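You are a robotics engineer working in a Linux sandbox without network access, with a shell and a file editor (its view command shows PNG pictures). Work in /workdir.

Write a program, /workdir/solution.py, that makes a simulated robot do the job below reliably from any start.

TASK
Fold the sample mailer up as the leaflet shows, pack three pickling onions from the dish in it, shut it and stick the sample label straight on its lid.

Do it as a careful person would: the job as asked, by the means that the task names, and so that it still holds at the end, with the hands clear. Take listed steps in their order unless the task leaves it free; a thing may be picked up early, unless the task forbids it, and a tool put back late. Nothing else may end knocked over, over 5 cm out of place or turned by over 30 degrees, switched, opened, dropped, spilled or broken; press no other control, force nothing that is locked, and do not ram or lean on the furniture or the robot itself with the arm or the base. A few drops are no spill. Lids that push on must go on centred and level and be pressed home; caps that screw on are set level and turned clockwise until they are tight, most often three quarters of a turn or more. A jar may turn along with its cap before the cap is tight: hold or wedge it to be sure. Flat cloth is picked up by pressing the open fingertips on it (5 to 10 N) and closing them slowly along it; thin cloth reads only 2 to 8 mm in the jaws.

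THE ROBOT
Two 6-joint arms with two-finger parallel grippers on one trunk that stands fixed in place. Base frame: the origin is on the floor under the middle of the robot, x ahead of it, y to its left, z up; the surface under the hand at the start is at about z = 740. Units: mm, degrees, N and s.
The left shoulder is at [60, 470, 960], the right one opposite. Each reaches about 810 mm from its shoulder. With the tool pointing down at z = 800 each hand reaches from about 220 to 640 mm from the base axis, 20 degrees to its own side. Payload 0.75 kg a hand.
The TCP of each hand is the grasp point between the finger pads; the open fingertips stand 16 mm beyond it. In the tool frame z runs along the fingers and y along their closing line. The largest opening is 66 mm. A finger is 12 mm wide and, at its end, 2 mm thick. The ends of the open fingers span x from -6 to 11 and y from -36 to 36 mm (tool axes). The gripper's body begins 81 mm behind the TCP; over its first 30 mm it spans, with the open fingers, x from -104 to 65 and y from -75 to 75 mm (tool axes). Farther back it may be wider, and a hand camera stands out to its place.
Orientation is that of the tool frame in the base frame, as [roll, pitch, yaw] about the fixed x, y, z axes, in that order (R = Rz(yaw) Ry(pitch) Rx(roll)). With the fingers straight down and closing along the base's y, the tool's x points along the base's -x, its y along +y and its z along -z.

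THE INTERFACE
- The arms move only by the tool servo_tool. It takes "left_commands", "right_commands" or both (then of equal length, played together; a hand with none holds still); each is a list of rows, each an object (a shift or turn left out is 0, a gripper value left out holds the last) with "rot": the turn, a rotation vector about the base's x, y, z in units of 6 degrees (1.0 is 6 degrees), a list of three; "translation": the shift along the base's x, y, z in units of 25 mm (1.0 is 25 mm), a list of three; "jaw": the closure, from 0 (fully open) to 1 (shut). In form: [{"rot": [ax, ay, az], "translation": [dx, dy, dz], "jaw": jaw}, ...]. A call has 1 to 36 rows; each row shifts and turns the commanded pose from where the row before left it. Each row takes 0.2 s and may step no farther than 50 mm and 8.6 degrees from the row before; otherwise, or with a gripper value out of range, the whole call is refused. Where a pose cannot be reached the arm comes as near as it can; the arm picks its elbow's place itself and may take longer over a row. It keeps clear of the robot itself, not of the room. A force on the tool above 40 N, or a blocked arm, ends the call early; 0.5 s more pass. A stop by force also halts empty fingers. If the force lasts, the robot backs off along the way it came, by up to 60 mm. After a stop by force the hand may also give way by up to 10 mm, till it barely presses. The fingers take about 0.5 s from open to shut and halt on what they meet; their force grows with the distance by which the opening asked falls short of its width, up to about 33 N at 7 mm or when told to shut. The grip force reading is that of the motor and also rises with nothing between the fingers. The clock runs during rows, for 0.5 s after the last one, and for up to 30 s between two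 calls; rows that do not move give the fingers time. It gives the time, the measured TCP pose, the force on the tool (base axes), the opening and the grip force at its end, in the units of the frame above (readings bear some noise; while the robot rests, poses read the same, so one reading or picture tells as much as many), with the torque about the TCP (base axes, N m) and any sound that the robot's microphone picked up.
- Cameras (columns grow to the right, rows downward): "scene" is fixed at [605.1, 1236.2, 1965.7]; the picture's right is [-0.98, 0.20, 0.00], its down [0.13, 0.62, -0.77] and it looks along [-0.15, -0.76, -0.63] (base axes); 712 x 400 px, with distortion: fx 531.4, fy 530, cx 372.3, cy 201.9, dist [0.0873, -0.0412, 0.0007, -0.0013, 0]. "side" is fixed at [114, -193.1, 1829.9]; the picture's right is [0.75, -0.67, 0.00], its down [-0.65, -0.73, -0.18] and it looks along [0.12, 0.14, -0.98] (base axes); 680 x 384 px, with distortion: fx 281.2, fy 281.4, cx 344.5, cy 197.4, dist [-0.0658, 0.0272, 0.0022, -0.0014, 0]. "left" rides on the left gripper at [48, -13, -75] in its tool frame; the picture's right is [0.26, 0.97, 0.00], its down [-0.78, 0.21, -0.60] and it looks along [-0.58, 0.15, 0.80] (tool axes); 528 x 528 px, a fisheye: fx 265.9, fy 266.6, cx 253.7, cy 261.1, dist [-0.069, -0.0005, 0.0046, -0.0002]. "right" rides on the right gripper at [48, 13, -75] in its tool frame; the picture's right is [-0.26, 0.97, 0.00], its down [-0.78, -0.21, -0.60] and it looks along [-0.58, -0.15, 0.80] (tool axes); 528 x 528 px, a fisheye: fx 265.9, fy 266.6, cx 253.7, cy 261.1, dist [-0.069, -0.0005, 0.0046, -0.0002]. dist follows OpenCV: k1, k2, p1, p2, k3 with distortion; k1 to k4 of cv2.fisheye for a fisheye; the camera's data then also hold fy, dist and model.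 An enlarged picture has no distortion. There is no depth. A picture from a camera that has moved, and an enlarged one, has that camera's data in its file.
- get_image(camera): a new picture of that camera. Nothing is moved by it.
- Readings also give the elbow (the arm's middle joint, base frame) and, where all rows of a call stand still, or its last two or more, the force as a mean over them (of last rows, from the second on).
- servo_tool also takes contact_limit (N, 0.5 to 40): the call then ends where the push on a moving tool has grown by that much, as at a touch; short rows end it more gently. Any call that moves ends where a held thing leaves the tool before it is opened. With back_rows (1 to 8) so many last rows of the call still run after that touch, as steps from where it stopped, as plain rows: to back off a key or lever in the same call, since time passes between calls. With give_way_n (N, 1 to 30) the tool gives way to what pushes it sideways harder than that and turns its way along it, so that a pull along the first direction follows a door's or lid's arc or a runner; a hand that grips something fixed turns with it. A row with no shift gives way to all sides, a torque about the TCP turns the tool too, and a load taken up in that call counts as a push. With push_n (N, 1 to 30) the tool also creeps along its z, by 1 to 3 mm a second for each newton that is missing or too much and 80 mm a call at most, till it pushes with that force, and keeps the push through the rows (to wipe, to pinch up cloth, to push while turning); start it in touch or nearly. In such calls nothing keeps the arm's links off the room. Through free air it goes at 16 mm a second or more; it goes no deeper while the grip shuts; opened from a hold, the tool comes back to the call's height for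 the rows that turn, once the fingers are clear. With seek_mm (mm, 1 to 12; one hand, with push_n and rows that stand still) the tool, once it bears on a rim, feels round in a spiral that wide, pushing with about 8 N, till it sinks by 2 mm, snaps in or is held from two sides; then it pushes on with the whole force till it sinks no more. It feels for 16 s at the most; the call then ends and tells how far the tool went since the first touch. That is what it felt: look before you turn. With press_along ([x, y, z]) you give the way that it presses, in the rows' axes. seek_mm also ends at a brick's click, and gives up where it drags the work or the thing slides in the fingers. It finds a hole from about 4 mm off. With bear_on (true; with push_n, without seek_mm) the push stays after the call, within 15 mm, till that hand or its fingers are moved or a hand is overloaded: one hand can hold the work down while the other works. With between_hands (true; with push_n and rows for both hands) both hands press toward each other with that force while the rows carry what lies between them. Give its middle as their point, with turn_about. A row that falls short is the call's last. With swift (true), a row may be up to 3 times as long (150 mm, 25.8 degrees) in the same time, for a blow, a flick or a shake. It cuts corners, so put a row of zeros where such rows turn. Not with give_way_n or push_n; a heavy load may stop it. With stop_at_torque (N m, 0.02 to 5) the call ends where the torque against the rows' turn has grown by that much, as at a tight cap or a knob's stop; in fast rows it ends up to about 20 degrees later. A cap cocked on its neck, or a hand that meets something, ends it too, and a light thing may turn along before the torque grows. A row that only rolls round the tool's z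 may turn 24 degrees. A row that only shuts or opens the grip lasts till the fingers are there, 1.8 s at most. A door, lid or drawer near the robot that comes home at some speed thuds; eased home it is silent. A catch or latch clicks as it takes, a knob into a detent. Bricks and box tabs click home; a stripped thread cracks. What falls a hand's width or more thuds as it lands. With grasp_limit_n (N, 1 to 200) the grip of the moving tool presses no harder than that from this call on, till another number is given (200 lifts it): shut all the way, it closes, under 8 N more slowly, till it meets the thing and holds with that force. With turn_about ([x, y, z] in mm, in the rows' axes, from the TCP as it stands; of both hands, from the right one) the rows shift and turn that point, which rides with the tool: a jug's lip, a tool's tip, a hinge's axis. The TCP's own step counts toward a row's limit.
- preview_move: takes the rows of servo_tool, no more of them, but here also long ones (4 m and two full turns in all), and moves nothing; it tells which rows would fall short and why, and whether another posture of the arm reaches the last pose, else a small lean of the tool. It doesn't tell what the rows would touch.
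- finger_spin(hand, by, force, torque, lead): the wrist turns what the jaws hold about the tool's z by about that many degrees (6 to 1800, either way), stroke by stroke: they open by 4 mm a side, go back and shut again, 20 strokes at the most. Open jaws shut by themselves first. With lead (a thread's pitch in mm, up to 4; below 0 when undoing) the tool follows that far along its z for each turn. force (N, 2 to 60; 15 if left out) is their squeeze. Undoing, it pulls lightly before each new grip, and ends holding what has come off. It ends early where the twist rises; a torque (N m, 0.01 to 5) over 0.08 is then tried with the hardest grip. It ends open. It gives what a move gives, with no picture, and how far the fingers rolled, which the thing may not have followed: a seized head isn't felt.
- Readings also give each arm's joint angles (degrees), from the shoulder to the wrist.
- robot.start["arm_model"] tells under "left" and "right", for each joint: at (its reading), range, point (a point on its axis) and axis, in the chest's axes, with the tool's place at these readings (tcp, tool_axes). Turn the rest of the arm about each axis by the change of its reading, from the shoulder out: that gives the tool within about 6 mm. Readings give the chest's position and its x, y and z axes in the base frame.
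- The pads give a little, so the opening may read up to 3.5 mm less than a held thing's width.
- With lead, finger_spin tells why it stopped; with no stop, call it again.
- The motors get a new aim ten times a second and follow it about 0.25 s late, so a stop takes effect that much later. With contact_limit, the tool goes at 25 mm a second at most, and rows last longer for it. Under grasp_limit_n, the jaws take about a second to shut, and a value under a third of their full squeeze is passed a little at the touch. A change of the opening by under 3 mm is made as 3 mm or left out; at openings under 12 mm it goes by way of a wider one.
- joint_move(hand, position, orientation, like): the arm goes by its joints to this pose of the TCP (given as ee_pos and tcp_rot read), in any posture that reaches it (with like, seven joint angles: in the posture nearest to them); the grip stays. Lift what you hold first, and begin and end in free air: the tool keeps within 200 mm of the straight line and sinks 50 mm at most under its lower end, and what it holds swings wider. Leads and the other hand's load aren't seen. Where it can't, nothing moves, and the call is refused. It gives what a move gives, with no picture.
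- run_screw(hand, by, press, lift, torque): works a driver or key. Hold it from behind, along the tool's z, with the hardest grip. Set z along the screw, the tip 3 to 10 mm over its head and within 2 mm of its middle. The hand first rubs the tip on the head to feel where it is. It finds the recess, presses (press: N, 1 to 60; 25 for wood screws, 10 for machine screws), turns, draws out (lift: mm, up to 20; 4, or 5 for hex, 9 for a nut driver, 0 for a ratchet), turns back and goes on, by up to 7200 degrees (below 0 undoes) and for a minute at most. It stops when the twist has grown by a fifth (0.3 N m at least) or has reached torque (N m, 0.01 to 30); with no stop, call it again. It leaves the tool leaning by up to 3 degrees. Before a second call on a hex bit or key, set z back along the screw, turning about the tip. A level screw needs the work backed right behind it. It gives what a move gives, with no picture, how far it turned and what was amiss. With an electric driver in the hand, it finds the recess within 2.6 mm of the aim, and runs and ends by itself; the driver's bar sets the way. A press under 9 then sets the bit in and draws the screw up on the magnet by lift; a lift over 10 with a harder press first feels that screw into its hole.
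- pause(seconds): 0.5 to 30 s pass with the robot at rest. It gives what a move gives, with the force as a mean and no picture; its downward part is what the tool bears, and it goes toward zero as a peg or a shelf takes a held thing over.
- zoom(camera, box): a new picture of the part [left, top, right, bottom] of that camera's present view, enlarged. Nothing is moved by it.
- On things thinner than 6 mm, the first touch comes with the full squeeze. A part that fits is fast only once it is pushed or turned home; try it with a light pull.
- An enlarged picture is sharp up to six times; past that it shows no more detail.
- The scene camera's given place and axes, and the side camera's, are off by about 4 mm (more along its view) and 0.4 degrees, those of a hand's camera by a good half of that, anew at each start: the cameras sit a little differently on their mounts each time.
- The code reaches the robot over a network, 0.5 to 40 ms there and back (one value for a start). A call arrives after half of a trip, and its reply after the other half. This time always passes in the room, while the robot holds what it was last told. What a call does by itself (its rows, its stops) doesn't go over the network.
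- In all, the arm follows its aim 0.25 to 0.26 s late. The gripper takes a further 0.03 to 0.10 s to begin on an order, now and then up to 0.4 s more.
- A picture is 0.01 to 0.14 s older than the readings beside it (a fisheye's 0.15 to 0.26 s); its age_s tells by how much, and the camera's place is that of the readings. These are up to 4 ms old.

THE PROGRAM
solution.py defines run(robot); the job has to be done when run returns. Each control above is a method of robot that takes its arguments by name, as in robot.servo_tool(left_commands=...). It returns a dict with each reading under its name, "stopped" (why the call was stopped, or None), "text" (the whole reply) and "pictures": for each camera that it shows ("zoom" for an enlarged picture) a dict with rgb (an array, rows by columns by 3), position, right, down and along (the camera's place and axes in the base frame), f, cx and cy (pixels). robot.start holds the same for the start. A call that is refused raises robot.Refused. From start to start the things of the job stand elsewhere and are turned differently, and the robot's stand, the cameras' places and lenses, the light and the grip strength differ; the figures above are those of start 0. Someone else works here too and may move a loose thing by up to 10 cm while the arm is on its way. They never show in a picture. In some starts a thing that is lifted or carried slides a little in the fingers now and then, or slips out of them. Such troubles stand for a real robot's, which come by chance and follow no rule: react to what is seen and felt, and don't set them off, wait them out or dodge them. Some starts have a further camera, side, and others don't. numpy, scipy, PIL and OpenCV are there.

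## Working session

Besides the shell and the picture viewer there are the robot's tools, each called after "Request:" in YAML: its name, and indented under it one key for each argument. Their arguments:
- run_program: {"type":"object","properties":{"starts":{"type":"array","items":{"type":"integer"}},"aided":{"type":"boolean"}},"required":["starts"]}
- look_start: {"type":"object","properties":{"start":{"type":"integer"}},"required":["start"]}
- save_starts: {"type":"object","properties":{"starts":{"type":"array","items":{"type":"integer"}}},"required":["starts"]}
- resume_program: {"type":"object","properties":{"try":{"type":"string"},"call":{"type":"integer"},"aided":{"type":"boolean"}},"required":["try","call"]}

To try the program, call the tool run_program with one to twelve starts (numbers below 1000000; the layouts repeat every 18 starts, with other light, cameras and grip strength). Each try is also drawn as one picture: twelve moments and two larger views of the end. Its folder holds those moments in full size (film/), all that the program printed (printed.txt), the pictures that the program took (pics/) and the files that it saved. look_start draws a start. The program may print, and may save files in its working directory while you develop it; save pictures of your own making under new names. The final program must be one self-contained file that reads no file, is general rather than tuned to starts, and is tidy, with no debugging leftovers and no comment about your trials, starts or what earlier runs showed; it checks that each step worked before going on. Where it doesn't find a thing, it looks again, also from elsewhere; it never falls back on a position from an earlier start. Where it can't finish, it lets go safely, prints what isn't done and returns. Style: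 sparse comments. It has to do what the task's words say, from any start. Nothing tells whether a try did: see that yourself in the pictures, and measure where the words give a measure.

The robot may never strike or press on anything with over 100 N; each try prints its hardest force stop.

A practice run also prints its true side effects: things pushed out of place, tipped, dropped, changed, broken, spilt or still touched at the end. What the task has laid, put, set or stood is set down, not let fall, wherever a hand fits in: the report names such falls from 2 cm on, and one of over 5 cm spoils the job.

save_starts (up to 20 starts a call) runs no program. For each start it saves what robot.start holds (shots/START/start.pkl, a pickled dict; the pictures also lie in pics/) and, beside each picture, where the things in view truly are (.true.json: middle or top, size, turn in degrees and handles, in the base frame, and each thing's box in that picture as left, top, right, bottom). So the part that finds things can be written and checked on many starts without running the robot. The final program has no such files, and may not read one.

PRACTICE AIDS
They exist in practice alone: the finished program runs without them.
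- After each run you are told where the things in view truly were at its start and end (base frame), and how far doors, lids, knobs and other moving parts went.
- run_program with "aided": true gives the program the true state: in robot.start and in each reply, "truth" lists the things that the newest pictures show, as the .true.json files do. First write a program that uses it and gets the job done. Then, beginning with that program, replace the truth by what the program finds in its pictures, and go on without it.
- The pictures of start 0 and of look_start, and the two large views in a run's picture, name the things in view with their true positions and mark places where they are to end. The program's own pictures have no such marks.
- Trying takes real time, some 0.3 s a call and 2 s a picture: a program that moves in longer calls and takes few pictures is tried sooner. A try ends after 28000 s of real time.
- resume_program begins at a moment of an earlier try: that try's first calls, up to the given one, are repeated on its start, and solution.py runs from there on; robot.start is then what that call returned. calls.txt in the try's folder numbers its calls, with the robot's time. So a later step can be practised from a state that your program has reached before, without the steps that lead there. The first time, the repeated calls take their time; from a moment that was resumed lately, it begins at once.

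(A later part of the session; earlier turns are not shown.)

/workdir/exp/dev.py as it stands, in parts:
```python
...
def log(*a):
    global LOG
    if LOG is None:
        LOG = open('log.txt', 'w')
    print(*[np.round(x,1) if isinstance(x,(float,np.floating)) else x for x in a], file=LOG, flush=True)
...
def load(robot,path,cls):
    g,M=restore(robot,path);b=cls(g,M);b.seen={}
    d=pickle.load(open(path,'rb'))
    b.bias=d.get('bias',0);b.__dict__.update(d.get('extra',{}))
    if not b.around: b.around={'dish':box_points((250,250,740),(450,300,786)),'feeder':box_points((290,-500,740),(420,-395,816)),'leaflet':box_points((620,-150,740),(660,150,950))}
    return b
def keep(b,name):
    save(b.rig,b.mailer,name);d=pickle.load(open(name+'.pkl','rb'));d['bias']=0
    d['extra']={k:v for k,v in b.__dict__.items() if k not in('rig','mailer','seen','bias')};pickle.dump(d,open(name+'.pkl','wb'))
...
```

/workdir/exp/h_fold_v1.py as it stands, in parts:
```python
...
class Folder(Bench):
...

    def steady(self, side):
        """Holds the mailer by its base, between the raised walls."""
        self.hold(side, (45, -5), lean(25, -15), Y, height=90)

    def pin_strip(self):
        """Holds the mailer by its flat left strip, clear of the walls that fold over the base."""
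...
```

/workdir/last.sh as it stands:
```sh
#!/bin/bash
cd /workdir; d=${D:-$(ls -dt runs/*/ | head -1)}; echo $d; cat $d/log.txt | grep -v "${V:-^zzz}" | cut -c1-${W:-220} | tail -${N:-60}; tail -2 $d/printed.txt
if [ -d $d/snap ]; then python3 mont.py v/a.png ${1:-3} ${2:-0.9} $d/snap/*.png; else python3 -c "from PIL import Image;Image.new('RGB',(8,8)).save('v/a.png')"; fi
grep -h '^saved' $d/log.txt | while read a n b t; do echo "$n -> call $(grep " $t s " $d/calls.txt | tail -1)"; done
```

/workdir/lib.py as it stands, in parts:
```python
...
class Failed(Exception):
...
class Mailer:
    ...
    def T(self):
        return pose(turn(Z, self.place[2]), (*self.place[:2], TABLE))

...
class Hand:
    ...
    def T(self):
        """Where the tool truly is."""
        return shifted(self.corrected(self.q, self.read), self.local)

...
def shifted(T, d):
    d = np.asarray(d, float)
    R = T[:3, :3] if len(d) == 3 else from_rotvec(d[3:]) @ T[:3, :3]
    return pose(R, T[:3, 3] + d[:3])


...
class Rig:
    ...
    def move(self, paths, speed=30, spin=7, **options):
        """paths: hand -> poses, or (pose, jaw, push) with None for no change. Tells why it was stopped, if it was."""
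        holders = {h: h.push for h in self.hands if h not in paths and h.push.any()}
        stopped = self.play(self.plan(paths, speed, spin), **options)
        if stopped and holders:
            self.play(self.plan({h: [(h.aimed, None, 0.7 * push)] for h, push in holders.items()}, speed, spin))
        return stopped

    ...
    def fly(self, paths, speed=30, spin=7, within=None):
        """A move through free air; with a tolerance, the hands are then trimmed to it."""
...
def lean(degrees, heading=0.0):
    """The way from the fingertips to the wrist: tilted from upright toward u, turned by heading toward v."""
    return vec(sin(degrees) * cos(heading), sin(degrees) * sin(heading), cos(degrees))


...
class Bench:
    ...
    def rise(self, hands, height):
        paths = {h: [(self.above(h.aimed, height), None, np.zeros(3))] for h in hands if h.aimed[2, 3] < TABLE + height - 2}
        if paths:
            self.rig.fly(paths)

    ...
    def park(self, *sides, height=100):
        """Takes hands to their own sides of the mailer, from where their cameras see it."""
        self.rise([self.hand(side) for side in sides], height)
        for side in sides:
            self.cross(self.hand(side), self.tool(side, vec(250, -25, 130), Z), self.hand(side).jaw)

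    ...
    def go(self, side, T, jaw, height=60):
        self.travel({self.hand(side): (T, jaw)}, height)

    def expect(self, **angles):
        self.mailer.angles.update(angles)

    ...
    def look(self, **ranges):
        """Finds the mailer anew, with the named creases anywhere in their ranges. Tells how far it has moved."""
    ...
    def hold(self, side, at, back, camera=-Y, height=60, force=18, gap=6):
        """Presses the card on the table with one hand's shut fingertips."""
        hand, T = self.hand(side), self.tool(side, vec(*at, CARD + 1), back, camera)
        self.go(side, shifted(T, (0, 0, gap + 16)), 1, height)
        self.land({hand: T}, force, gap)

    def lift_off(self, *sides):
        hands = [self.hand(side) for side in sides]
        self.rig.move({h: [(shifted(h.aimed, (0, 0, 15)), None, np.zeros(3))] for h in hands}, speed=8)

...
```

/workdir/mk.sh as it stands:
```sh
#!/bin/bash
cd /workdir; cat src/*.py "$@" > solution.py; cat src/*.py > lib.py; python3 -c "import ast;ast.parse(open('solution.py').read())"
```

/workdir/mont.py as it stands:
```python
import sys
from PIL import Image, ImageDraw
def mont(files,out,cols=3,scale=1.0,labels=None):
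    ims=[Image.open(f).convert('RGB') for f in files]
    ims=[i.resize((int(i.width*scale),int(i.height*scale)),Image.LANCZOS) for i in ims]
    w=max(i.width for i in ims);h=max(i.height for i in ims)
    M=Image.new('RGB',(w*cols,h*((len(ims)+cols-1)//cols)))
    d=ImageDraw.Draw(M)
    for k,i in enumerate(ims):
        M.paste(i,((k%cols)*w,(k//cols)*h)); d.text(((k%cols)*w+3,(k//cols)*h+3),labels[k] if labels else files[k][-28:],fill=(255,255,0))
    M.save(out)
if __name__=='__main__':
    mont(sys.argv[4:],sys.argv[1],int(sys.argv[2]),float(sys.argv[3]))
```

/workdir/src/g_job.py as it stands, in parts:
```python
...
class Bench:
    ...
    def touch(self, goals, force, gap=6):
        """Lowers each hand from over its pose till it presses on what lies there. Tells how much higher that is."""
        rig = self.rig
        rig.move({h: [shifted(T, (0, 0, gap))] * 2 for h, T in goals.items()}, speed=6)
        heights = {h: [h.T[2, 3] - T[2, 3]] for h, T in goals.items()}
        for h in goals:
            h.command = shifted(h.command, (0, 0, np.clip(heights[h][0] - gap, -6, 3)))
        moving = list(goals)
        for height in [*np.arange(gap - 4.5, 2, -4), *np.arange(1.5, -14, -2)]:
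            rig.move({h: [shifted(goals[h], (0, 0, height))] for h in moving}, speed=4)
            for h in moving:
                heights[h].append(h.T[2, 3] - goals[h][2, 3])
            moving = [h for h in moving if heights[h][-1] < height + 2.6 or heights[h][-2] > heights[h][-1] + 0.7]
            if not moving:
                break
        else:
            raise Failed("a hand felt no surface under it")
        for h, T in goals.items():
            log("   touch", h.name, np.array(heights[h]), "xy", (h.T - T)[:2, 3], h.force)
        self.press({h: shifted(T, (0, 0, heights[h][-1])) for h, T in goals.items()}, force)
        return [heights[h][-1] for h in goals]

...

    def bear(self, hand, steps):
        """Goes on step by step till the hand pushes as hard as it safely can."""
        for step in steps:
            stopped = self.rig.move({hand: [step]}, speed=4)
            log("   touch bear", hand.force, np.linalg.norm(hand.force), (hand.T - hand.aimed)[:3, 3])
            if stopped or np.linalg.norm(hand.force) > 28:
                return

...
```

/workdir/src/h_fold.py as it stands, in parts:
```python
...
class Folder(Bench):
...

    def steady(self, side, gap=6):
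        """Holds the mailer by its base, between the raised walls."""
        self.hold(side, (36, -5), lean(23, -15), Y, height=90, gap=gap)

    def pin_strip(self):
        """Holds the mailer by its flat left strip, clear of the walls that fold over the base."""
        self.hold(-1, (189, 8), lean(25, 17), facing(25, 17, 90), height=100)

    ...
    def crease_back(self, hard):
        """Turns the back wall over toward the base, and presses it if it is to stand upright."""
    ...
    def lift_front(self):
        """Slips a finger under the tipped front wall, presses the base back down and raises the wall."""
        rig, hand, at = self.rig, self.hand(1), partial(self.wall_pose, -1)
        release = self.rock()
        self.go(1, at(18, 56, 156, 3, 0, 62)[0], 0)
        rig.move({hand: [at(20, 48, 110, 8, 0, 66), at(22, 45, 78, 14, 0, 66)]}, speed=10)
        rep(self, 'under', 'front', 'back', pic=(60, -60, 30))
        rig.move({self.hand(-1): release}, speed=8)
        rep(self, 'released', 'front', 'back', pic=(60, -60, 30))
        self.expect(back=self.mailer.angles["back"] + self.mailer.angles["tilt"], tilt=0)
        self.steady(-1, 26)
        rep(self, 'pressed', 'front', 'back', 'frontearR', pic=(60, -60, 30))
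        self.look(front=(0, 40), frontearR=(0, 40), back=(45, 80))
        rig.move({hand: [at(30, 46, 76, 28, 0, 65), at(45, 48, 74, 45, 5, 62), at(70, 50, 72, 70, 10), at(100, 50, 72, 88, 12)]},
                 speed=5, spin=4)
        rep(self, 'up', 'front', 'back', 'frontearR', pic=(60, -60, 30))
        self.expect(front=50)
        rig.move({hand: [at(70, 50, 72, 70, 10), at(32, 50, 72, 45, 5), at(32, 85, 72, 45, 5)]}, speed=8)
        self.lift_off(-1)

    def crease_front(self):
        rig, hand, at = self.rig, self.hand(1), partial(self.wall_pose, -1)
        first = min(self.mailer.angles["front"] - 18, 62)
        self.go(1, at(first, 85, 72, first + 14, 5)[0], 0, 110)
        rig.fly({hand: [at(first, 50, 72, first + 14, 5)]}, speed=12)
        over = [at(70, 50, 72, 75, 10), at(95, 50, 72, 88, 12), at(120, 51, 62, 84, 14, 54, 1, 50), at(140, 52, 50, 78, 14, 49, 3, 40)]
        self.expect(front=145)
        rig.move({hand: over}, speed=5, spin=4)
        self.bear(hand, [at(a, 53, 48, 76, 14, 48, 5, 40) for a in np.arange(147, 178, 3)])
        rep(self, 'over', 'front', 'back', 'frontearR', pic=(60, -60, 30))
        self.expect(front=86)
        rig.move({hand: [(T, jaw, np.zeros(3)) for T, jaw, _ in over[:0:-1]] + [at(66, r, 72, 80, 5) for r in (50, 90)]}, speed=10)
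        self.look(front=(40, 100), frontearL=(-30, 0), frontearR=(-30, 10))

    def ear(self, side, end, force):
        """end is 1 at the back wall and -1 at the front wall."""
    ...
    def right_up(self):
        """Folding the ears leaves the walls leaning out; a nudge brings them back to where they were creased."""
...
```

View /workdir/v/a.png

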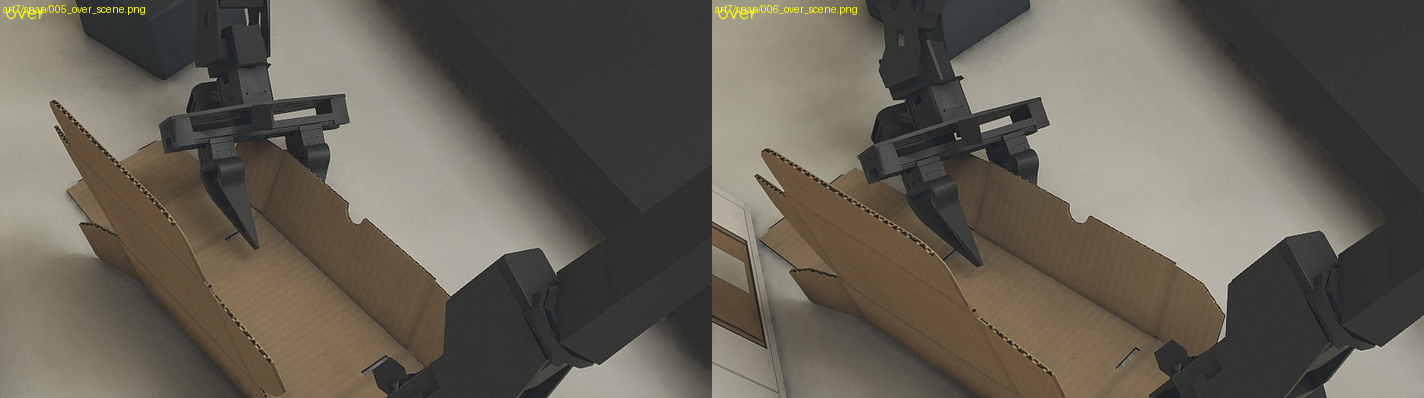

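```bash
cd /workdir && python3 - <<'E'
s=open('src/h_fold.py').read()
s=s.replace('''        self.steady(-1, 26)
''','''        self.pin_base(20)
''')
s=s.replace('''    def pin_strip(''','''    def pin_base(self, gap=6):
        """Holds the base near the back wall, where the front wall won't reach."""
        self.hold(-1, (45, 26), lean(28), Y, height=90, gap=gap)

    def pin_strip(''')
s=s.replace("def steady(self, side, gap=6):","def steady(self, side):").replace("Y, height=90, gap=gap)\n\n    def pin_base","Y, height=90)\n\n    def pin_base")
a=s.index("        rig.move({hand: [at(30, 46");b=s.index("        self.expect(front=145)")
s=s[:a]+'''        rig.move({hand: [at(30, 46, 76, 28, 0, 65), at(45, 48, 74, 45, 5, 62)]}, speed=5, spin=4)

    def straddle_front(self):
        at, a = partial(self.wall_pose, -1), min(self.mailer.angles["front"] - 18, 62)
        self.go(1, at(a, 85, 72, a + 14, 5)[0], 0, 110)
        self.rig.fly({self.hand(1): [at(a, 50, 72, a + 14, 5)]}, speed=12)

    def crease_front(self):
        """Turns the front wall, which the right hand straddles, over onto the base and presses it."""
        rig, hand, at = self.rig, self.hand(1), partial(self.wall_pose, -1)
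        over = [at(70, 50, 72, 72, 10), at(95, 50, 72, 88, 12), at(120, 51, 66, 84, 14, 54, 1, 50), at(140, 52, 58, 78, 14, 49, 3, 40)]
'''+s[b:]
s=s.replace("at(a, 53, 48, 76, 14, 48, 5, 40) for a in np.arange(147, 178, 3)","at(a, 53, 56, 76, 14, 48, 5, 40) for a in np.arange(150, 178, 3)")
open('src/h_fold.py','w').write(s)
E
cat > exp/e27.py <<'E'

def need(ok):
    if not ok and not globals().get('DRY'): raise Failed('dev check')
def run(robot):
    b=load(robot,'/workdir/runs/100_start7/s4.pkl',Folder);g=b.rig;L,R=g.hands;A=lambda n:b.mailer.angles[n]
    b.lift_front();b.crease_front()
    if A('front')<83: b.straddle_front();b.crease_front()
    need(A('front')>75);b.lift_off(-1);b.pin_strip();b.look()
    b.crease_back(True)
    b.rise([R],120);b.lift_off(-1);b.park(-1,1);b.look();keep(b,'s6');need(A('front')>65)
    b.steady(1);b.ear(-1,-1,3);b.ear(-1,1,3);b.lift_off(1);b.park(-1,1)
    b.steady(-1);b.ear(1,-1,3);b.ear(1,1,3);b.right_up();b.lift_off(-1);b.park(1,-1);b.look();keep(b,'s7')
E
sed -i 's/self.expect(back=self.mailer.angles\["back"\] + self.mailer.angles\["tilt"\], tilt=0)/self.expect(back=self.mailer.angles["back"] + self.mailer.angles["tilt"], tilt=0)/' src/h_fold.py
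./mk.sh exp/dev.py exp/e27.py; SYNC="dict(tilt=15,front=86)" LIM=7 python3 dry.py | grep -A5 '!\|FAIL'|head -12
```

```text
  ! lift_front>rock 1163 l:fing-lid -6
  ! lift_front 1165 r:fing-frontearR -2
  ! crease_front 1185 l:fing-front 5, r:fing-front 6
  ! crease_front>bear 1186 r:fing-front -0
  ! crease_front>bear 1186 r:fing-frontearR -3
  ! crease_front>bear 1186 r:fing-front -5
  ! crease_front 1189 r:rail-frontearR 1, r:fing-frontearR -5
  ! crease_back 1133 r:fing-lid -3, r:fing-wingR -6
  ! crease_back>bear 1135 r:fing-lid -4
  ! crease_back>bear 1135 r:fing-wingR -5
  ! crease_back>bear 1135 r:fing-back -7
  ! crease_back>bear 1135 r:fing-wingR -5
```

Request:
resume_program:
  try: "100_start7"
  call: 156
  aided: true

```text
start 7: the program crashed; ended at 289 s after 91 calls; force stops 1, the hardest at 40 N; side effects: ship box left inner is still touched; picture: runs/101_start7/film.png
truly, at the start (base frame, mm): sample mailer middle [338.0, -23.0, 741.0], turned -60.0 degrees; pickling onion middle [272.0, 278.0, 764.0], turned -90.0 degrees; sample mailer inside top [341.0, -21.0, 743.0], turned -60.0 degrees; pickling onion middle [348.0, 272.0, 765.0], turned -90.0 degrees; pickling onion middle [424.0, 277.0, 763.0], turned -90.0 degrees; sample label middle [338.0, -425.0, 815.0], turned -69.0 degrees; sample mailer front wall middle [261.0, -67.0, 741.0], turned to 0.0 degrees (shut 90.0, open 0.0); sample mailer right outer wall middle [403.0, -136.0, 741.0], turned to -0.0 degrees (shut 90.0, open 0.0); sample mailer right front ear middle [322.0, -170.0, 741.0], turned to -0.0 degrees (shut 90.0, open 0.0); dish middle [348.0, 277.0, 749.0], turned -90.0 degrees; sample mailer right wall top middle [421.0, -167.0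, 741.0], turned to 0.0 degrees (shut 90.0, open 0.0); sample mailer left back ear middle [353.0, 125.0, 741.0], turned to 0.0 degrees (shut 90.0, open 0.0); sample mailer left lid wing middle [435.0, 162.0, 741.0], turned to 0.0 degrees (shut 90.0, open 0.0); sample mailer back wall middle [415.0, 22.0, 741.0], turned to -0.0 degrees (shut 90.0, open 0.0); sample mailer right back ear middle [473.0, -83.0, 741.0], turned to 0.0 degrees (shut 90.0, open 0.0); sample mailer right inner wall middle [439.0, -198.0, 741.0], turned to 0.0 degrees (shut 90.0, open 0.0)
truly, at the end (base frame, mm): sample mailer middle [406.0, -18.0, 742.0], turned -80.0 degrees; pickling onion middle [272.0, 278.0, 764.0], turned -90.0 degrees; sample mailer inside top [410.0, -17.0, 743.0], turned -80.0 degrees; pickling onion middle [348.0, 272.0, 765.0], turned -90.0 degrees; pickling onion middle [424.0, 277.0, 763.0], turned -90.0 degrees; sample label middle [338.0, -425.0, 815.0], turned -69.0 degrees; sample mailer left inner wall middle [370.0, 181.0, 741.0], turned to 0.5 degrees (shut 90.0, open 0.0); sample mailer left wall top middle [376.0, 146.0, 741.0], turned to -0.4 degrees (shut 90.0, open 0.0); sample mailer left outer wall middle [383.0, 111.0, 741.0], turned to -0.0 degrees (shut 90.0, open 0.0); sample mailer right lid wing middle [553.0, -104.0, 837.0], turned to 10.4 degrees (shut 90.0, open 0.0); sample mailer left back ear middle [459.0, 114.0, 766.0], turned to 0.1 degrees (shut 90.0, open 0.0); sample mailer right back ear middle [502.0, -122.0, 766.0], turned to 0.0 degrees (shut 90.0, open 0.0); sample mailer left front ear middle [321.0, 89.0, 772.0], turned to -8.2 degrees (shut 90.0, open 0.0); dish middle [348.0, 277.0, 749.0], turned -90.0 degrees; sample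 mailer right inner wall middle [441.0, -217.0, 742.0], turned to -0.0 degrees (shut 90.0, open 0.0); sample mailer right wall top middle [435.0, -182.0, 742.0], turned to 0.9 degrees (shut 90.0, open 0.0)
truly, parts that move: sample mailer front wall turns from 90 (shut) to 0 (open) degrees: 0 at the start, 0 to 145.8 on the way, 82.2 at the end; sample mailer right outer wall turns from 90 (shut) to 0 (open) degrees: -0 at the start, -0.1 to 0.1 on the way, 0 at the end; sample mailer right front ear turns from 90 (shut) to 0 (open) degrees: -0 at the start, -24.7 to 18 on the way, -8.2 at the end; sample mailer right wall top turns from 90 (shut) to 0 (open) degrees: 0 at the start, 0 to 1.1 on the way, 0.9 at the end; sample mailer left back ear turns from 90 (shut) to 0 (open) degrees: 0 at the start, 0 to 0.1 on the way, 0.1 at the end; sample mailer left lid wing turns from 90 (shut) to 0 (open) degrees: 0 at the start, 0 to 0.2 on the way, 0.2 at the end; sample mailer back wall turns from 90 (shut) to 0 (open) degrees: -0 at the start, -0 to 91.5 on the way, 50.8 at the end; sample mailer right back ear turns from 90 (shut) to 0 (open) degrees: 0 at the start, -0.1 to 0 on the way, 0 at the end
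Traceback (most recent call last):
  File "solution.py", line 1456, in run
    b.crease_back(True)
    ~~~~~~~~~~~~~^^^^^^
  File "solution.py", line 1130, in crease_back
    self.straddle_back(70)
    ~~~~~~~~~~~~~~~~~~^^^^
  File "solution.py", line 1125, in straddle_back
    self.rig.fly({self.hand(1): [self.behind_back(u)]}, speed=15)
    ~~~~~~~~~~~~^^^^^^^^^^^^^^^^^^^^^^^^^^^^^^^^^^^^^^^^^^^^^^^^^
  File "solution.py", line 811, in fly
    rows = self.plan(paths, speed, spin)
  File "solution.py", line 773, in plan
    raise OutOfReach(f"the {hand.name} hand can't reach {np.round(target[:3, 3])} ({np.round(q[hand])})")
<run_path>.OutOfReach: the right hand can't reach [545. -68. 835.] ([ 24.  67.  38.  60.  77. -49.])
```

```bash
cd /workdir && V='touch [lrp]' W=170 N=90 ./last.sh 3 0.75
```

```text
runs/101_start7/
look1 rock [390 -26 -89] err [ 2.3 -0.9 -0. ] sup 535 back=37/52~0 tilt=14/15~0
under front=0 back=52 at [388, -25, 757, -89, 15] 
released front=0 back=52 at [388, -25, 755, -89, 13] 
pressed front=8 back=52 frontearR=18 at [386, -24, 746, -89, 5] r:table 11
look2 lift_front [389 -27 -90] err [ 3.3 -2.5 -0.6] sup 418 front=15/9~2 back=46/52~0 frontearR=21/18~5
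STOP stopped in row 20 (left hand): the force on the tool passed its limit 
   touch bear [-10.7  -8.5   9.2] 16.5 [-4.8 -4.9 -8.1]
   touch bear [-8.8 -8.8 10.9] 16.5 [-4.  -4.5 -7.3]
   touch bear [-12.5 -11.2  16.6] 23.6 [-4.7 -4.5 -5.4]
   touch bear [-15.7 -14.4  21.1] 30.0 [-4.7 -4.3 -3.3]
over front=137 back=51 frontearR=-3 at [406, -20, 741, -81, 0] 
look3 crease_front [409 -22 -81] err [ 3.1 -2.3  0.2] sup 488 front=72/73~1 frontearR=9/2~5 frontearL=-3/-1~2
   touch bear [-15.  -10.3  17.6] 25.3 [-7.1  2.9  2.1]
   touch bear [-15.3 -12.   20.6] 28.3 [-7.4  3.6  3.9]
over front=146 back=51 frontearR=-25 at [407, -19, 741, -80, 0] 
look4 crease_front [411 -21 -80] err [ 4.  -2.4 -0. ] sup 592 front=81/82~1 frontearR=-9/-8~1 frontearL=-11/-8~2
look5 run [409 -19 -80] err [ 3.2 -1.3  0. ] sup 497
    raise OutOfReach(f"the {hand.name} hand can't reach {np.round(target[:3, 3])} ({np.round(q[hand])})")
<run_path>.OutOfReach: the right hand can't reach [545. -68. 835.] ([ 24.  67.  38.  60.  77. -49.])
```

```bash
cd /workdir && head -12 runs/101_start7/log.txt | cut -c1-150; python3 mont.py v/a.png 2 1 runs/101_start7/snap/00[345]*.png
```

```text
look1 rock [390 -26 -89] err [ 2.3 -0.9 -0. ] sup 535 back=37/52~0 tilt=14/15~0
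under front=0 back=52 at [388, -25, 757, -89, 15] 
released front=0 back=52 at [388, -25, 755, -89, 13] 
   touch left [20.4 16.1 11.8  8.2  6.6  6.2] xy [-0.4 -0.9] [-6.1  5.9  7.3]
   touch press 10 [array([ 2.6, -3.2, 10. ])]
   touch press 14 [array([-0.3, -1.1, 15.9])]
   touch press 18 [array([ 3.3, -3.9, 19.4])]
pressed front=8 back=52 frontearR=18 at [386, -24, 746, -89, 5] r:table 11
look2 lift_front [389 -27 -90] err [ 3.3 -2.5 -0.6] sup 418 front=15/9~2 back=46/52~0 frontearR=21/18~5
STOP stopped in row 20 (left hand): the force on the tool passed its limit 
   touch bear [-10.7  -8.5   9.2] 16.5 [-4.8 -4.9 -8.1]
   touch bear [-8.8 -8.8 10.9] 16.5 [-4.  -4.5 -7.3]
```

View /workdir/v/a.png

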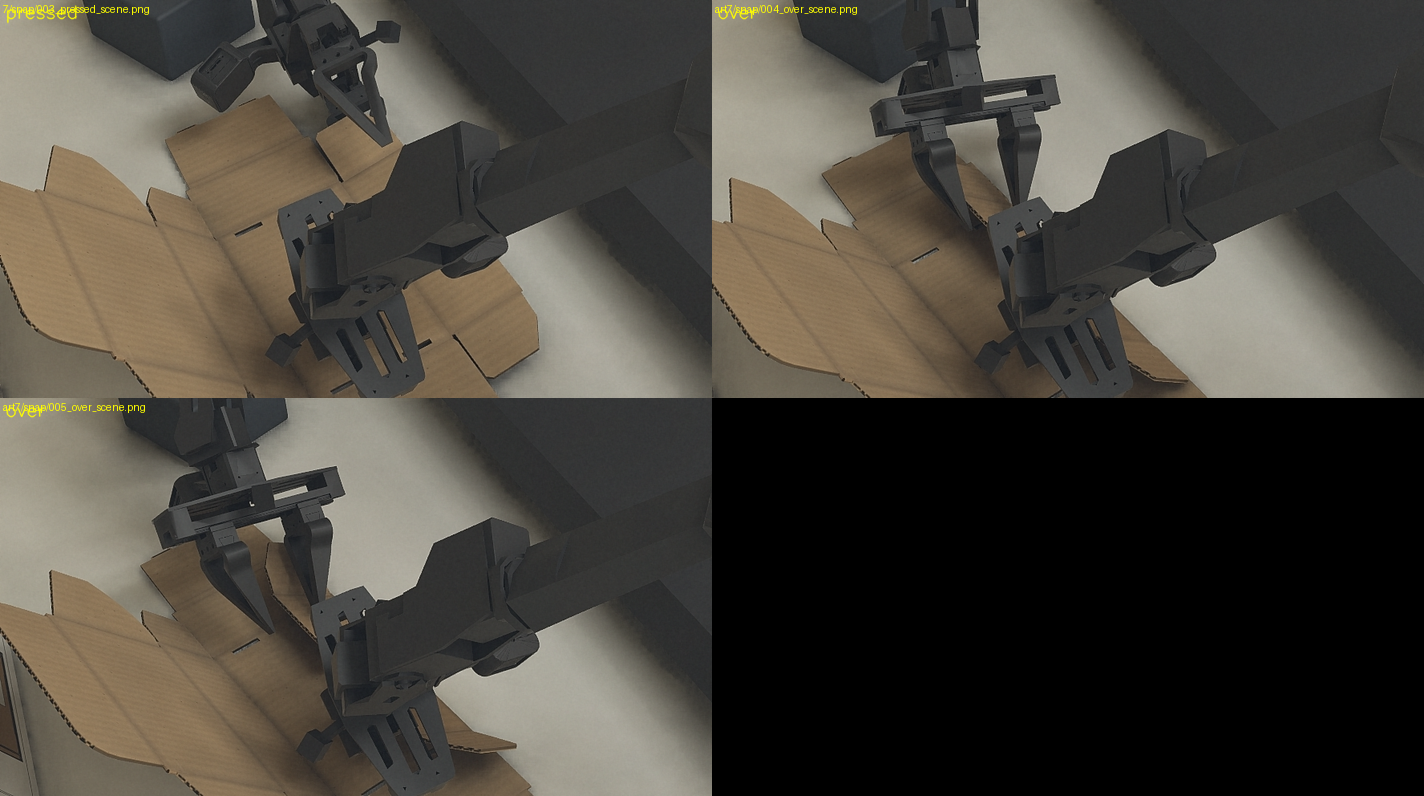

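```bash
cd /workdir && python3 - <<'E'
s=open('src/h_fold.py').read()
s=s.replace("self.hold(-1, (45, 26), lean(28), Y, height=90, gap=gap)","self.hold(-1, (-28, 24), lean(34), Y, height=90, gap=gap)")
s=s.replace("at(120, 51, 66, 84, 14, 54, 1, 50), at(140, 52, 58, 78, 14, 49, 3, 40)]","at(120, 51, 72, 84, 16, 54, 1, 50), at(140, 52, 72, 78, 18, 49, 3, 40)]")
s=s.replace("at(a, 53, 56, 76, 14, 48, 5, 40)","at(a, 53, 72, 76, 18, 48, 5, 40)")
open('src/h_fold.py','w').write(s)
s=open('src/g_job.py').read()
a=s.index("        self.press({h: shifted(T, (0, 0, heights");b=s.index("    def bear(")
s=s[:a]+'''        sunk = self.press({h: shifted(T, (0, 0, heights[h][-1])) for h, T in goals.items()}, force)
        return [heights[h][-1] - sunk[h] for h in goals]

    def press(self, goals, force):
        """Pushes down with that force, short of the robot's force stop, following what gives. Tells how far it gave."""
        sunk, pressing, push = dict.fromkeys(goals, 0.0), list(goals), min(force, 10)
        for _ in range(8):
            self.rig.move({h: [(shifted(goals[h], -sunk[h] * Z), None, -push * Z)] for h in pressing})
            gave = {h: goals[h][2, 3] - sunk[h] - h.T[2, 3] for h in pressing}
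            log("   touch press", push, [(h.force, round(gave[h], 1)) for h in pressing])
            pressing = [h for h in pressing if (push < force or gave[h] > 1.5) and np.linalg.norm(h.force) < 24]
            if not pressing:
                break
            for h in pressing:
                sunk[h] += max(gave[h] - 0.8, 0)
            push = min(force, push + 4)
        return sunk

'''+s[b:]
open('src/g_job.py','w').write(s)
E
./mk.sh exp/dev.py exp/e27.py; SYNC="dict(tilt=15,front=86)" LIM=12 python3 dry.py | grep -A5 '!\|FAIL'|head -8
```

```text
  ! lift_front>rock 1169 l:fing-lid -6
  ! lift_front 1171 r:fing-frontearR -2, r:table 9
  ! lift_front 1179 r:fing-front 11
  ! crease_front 1191 l:rail-front 2, l:fing-front 2, r:fing-front 7
  ! crease_front>bear 1192 r:fing-front 0
  ! crease_front>bear 1192 r:fing-frontearR -3
  ! crease_front>bear 1192 r:table 11
  ! crease_front>bear 1192 r:table 8
```

Request:
resume_program:
  try: "100_start7"
  call: 156
  aided: true

```text
start 7: the program ran to its end; ended at 471 s after 213 calls; force stops 0; side effects: none; picture: runs/102_start7/film.png
truly, at the start (base frame, mm): sample mailer middle [338.0, -23.0, 741.0], turned -60.0 degrees; pickling onion middle [272.0, 278.0, 764.0], turned -90.0 degrees; sample mailer inside top [341.0, -21.0, 743.0], turned -60.0 degrees; pickling onion middle [348.0, 272.0, 765.0], turned -90.0 degrees; pickling onion middle [424.0, 277.0, 763.0], turned -90.0 degrees; sample label middle [338.0, -425.0, 815.0], turned -69.0 degrees; sample mailer front wall middle [261.0, -67.0, 741.0], turned to 0.0 degrees (shut 90.0, open 0.0); sample mailer right outer wall middle [403.0, -136.0, 741.0], turned to -0.0 degrees (shut 90.0, open 0.0); sample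 mailer right front ear middle [322.0, -170.0, 741.0], turned to -0.0 degrees (shut 90.0, open 0.0); dish middle [348.0, 277.0, 749.0], turned -90.0 degrees; sample mailer right wall top middle [421.0, -167.0, 741.0], turned to 0.0 degrees (shut 90.0, open 0.0); sample mailer left back ear middle [353.0, 125.0, 741.0], turned to 0.0 degrees (shut 90.0, open 0.0); sample mailer left lid wing middle [435.0, 162.0, 741.0], turned to 0.0 degrees (shut 90.0, open 0.0); sample mailer back wall middle [415.0, 22.0, 741.0], turned to -0.0 degrees (shut 90.0, open 0.0); sample mailer right back ear middle [473.0, -83.0, 741.0], turned to 0.0 degrees (shut 90.0, open 0.0); sample mailer right inner wall middle [439.0, -198.0, 741.0], turned to 0.0 degrees (shut 90.0, open 0.0)
truly, at the end (base frame, mm): sample mailer middle [383.0, -14.0, 741.0], turned -90.0 degrees; pickling onion middle [272.0, 278.0, 764.0], turned -90.0 degrees; sample mailer inside top [387.0, -14.0, 743.0], turned -90.0 degrees; pickling onion middle [348.0, 272.0, 765.0], turned -90.0 degrees; pickling onion middle [424.0, 277.0, 763.0], turned -90.0 degrees; sample label middle [338.0, -425.0, 815.0], turned -69.0 degrees; dish middle [348.0, 277.0, 749.0], turned -90.0 degrees; sample mailer right inner wall middle [383.0, -216.0, 742.0], turned to -0.1 degrees (shut 90.0, open 0.0); sample mailer left inner wall middle [383.0, 188.0, 742.0], turned to 0.0 degrees (shut 90.0, open 0.0); sample mailer left lid wing middle [446.0, 97.0, 861.0], turned to 1.0 degrees (shut 90.0, open 0.0); sample mailer right lid wing middle [443.0, -125.0, 862.0], turned to 8.1 degrees (shut 90.0, open 0.0); sample mailer left wall top middle [383.0, 153.0, 742.0], turned to 0.0 degrees (shut 90.0, open 0.0); sample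 mailer right wall top middle [383.0, -181.0, 742.0], turned to 0.8 degrees (shut 90.0, open 0.0); label feeder middle [374.0, -411.0, 777.0], turned -69.0 degrees; sample mailer left outer wall middle [383.0, 117.0, 742.0], turned to 0.1 degrees (shut 90.0, open 0.0); sample mailer left front ear middle [352.0, 81.0, 772.0], turned to 90.2 degrees (shut 90.0, open 0.0)
truly, parts that move: sample mailer front wall turns from 90 (shut) to 0 (open) degrees: 0 at the start, 0 to 153.2 on the way, 90.8 at the end; sample mailer right outer wall turns from 90 (shut) to 0 (open) degrees: -0 at the start, -0 to 1.2 on the way, 0 at the end; sample mailer right front ear turns from 90 (shut) to 0 (open) degrees: -0 at the start, -46 to 163.8 on the way, 89.2 at the end; sample mailer right wall top turns from 90 (shut) to 0 (open) degrees: 0 at the start, 0 to 1.2 on the way, 0.8 at the end; sample mailer left back ear turns from 90 (shut) to 0 (open) degrees: 0 at the start, -35.6 to 150 on the way, 80.9 at the end; sample mailer left lid wing turns from 90 (shut) to 0 (open) degrees: 0 at the start, 0 to 1.1 on the way, 1 at the end; sample mailer back wall turns from 90 (shut) to 0 (open) degrees: -0 at the start, -0 to 92.5 on the way, 86.1 at the end; sample mailer right back ear turns from 90 (shut) to 0 (open) degrees: 0 at the start, -35.6 to 146.1 on the way, 78.8 at the end
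```

```bash
cd /workdir && V='touch [lr]' W=170 N=90 ./last.sh 3 0.75
```

```text
runs/102_start7/
look1 rock [390 -26 -89] err [ 2.3 -1.  -0.1] sup 533 back=37/52~0 tilt=14/15~0
under front=0 back=52 at [389, -25, 757, -89, 15] 
released front=0 back=52 at [388, -25, 755, -89, 13] 
   touch press 10 [(array([ 0.7, -2.5, 13.6]), np.float64(2.8))]
   touch press 14 [(array([-0.9, -1.4, 18.3]), np.float64(1.0))]
   touch press 18 [(array([ 6. , -7.2, 21.6]), np.float64(1.1))]
pressed front=9 back=51 frontearR=18 at [387, -24, 746, -89, 4] l:cam-lid 12 r:table 11
look2 lift_front [391 -26 -90] err [ 3.6 -2.3 -0.6] sup 391 front=14/9~2 back=46/51~0 frontearR=21/18~7
   touch bear [-14.7  -8.1  15.4] 22.8 [-10.7   4.6   1.2]
   touch bear [-13.3  -7.8  15.4] 21.8 [-10.6   5.1   1.7]
   touch bear [-14.3  -8.2  18.3] 24.6 [-11.1   5.2   2.9]
   touch bear [-14.7  -7.5  20.3] 26.2 [-10.9   7.8   5.3]
   touch bear [-17.5  -9.   24.9] 31.7 [-11.3   8.9   7.4]
over front=150 back=51 frontearR=-35 at [389, -20, 741, -90, 0] l:rail-front 5
look3 crease_front [392 -23 -91] err [ 3.1 -2.5 -0.5] sup 460 front=82/84~1 frontearR=-16/-15~2 frontearL=-19/nan~2
   touch bear [-10.   -4.   14.1] 17.7 [-5.   4.3  1.2]
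   touch bear [-9.3 -3.3 14.5] 17.5 [-5.9  5.8  2.5]
   touch bear [-10.9  -3.3  16. ] 19.6 [-7.   8.5  4.2]
   touch bear [-10.5  -2.7  17.8] 20.8 [-8.9 10.9  5.7]
   touch bear [-11.9  -3.3  20. ] 23.5 [-10.8  13.3   6.9]
   touch bear [-12.3  -2.6  20.8] 24.3 [-12.2  15.3   8.9]
   touch bear [-12.6  -3.2  23.4] 26.8 [-13.4  18.3  10.9]
   touch bear [-11.9  -2.8  24. ] 26.9 [-13.6  19.7  13. ]
   touch bear [-12.9  -1.9  24.9] 28.1 [-15.4  22.2  15. ]
over front=153 back=51 frontearR=-46 at [389, -20, 741, -90, 0] l:rail-front 9
look4 crease_front [392 -22 -90] err [ 3.2 -2.4 -0.4] sup 488 front=88/90~1 frontearR=-20/-22~5 frontearL=-23/nan~2
   touch press 10 [(array([ 4.8, -4.1, 13.6]), np.float64(0.1))]
   touch press 14 [(array([ 4.4, -2.2, 20.8]), np.float64(0.2))]
   touch press 18 [(array([-2.3, -1.8, 22.2]), np.float64(0.1))]
look5 run [391 -21 -91] err [ 3.5 -1.8  0.3] sup 506
   touch bear [-3.4 -3.9 16.7] 17.5 [3.2 1.8 9.4]
   touch bear [ 4.7 -1.  18.9] 19.5 [ 3.5  1.9 10.4]
   touch bear [ 4.3 -1.5 21.4] 21.9 [ 4.1  1.9 11.6]
   touch bear [ 1.8 -1.6 22.7] 22.8 [ 4.5  2.1 13.3]
   touch bear [ 2.4 -3.4 25. ] 25.3 [ 4.9  2.2 14.8]
   touch bear [ 0.8 -5.  26.9] 27.4 [ 5.9  2.9 16.9]
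   touch bear [-1.1 -4.8 29.6] 30.0 [ 6.1  3.7 19. ]
over wingR=7 backearR=-36 lid=-0 back=51 at [388, -19, 741, -91, 0] 
look6 crease_back [391 -20 -91] err [ 3.3 -0.8  0.3] sup 437 back=85/nan~0 backearR=-16/-16~2 backearL=-17/-16~2
look7 run [389 -18 -90] err [ 3.4 -1.7 -0.2] sup 496
saved s6 t 314.6
   touch press 10 [(array([ 3.2,  3.9, 14.1]), np.float64(-0.0))]
   touch press 14 [(array([ 6.6,  7.6, 15.6]), np.float64(-0.0))]
   touch press 18 [(array([ 1.8,  3.3, 19.9]), np.float64(-0.1))]
frontearL frontearL=165 front=75 back=84 at [387, -14, 741, -90, 0] 
look8 ear [390 -15 -90] err [ 3.3 -0.9 -0.3] sup 296 front=75/75~1 frontearL=91/90~5
backearL backearL=150 front=75 back=79 at [387, -14, 741, -90, 0] l:cam-frontearL 9
look9 ear [390 -16 -90] err [ 2.9 -1.8 -0.4] sup 261 back=79/79~0 backearL=82/81~3
   touch press 10 [(array([-0.6, -0.9, 12. ]), np.float64(0.8))]
   touch press 14 [(array([ 5.6, -7.4, 16.5]), np.float64(0.9))]
   touch press 18 [(array([-0.3, -1. , 24.1]), np.float64(0.8))]
frontearR frontearR=164 front=76 back=79 at [385, -17, 741, -90, 0] 
look10 ear [388 -18 -90] err [ 3.1 -1.2 -0.2] sup 350 front=76/75~1 frontearR=86/89~4
backearR backearR=146 front=75 back=79 at [385, -17, 741, -90, 0] r:cam-frontearR 10
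look11 ear [388 -18 -90] err [ 2.7 -1.2 -0.2] sup 321 back=78/79~0 backearR=83/79~4
nudged front=91 back=92 at [385, -17, 741, -90, 0] l:cam-lid 1
look12 right_up [389 -18 -90] err [ 3.5 -1.2 -0.1] sup 392 front=90/91~2 back=87/86~0
look13 run [386 -15 -90] err [ 3.1 -1.1 -0.2] sup 487
saved s7 t 471.1
s6 -> call 264 314.6 s servo_tool
s7 -> call 367 471.1 s zoom
```

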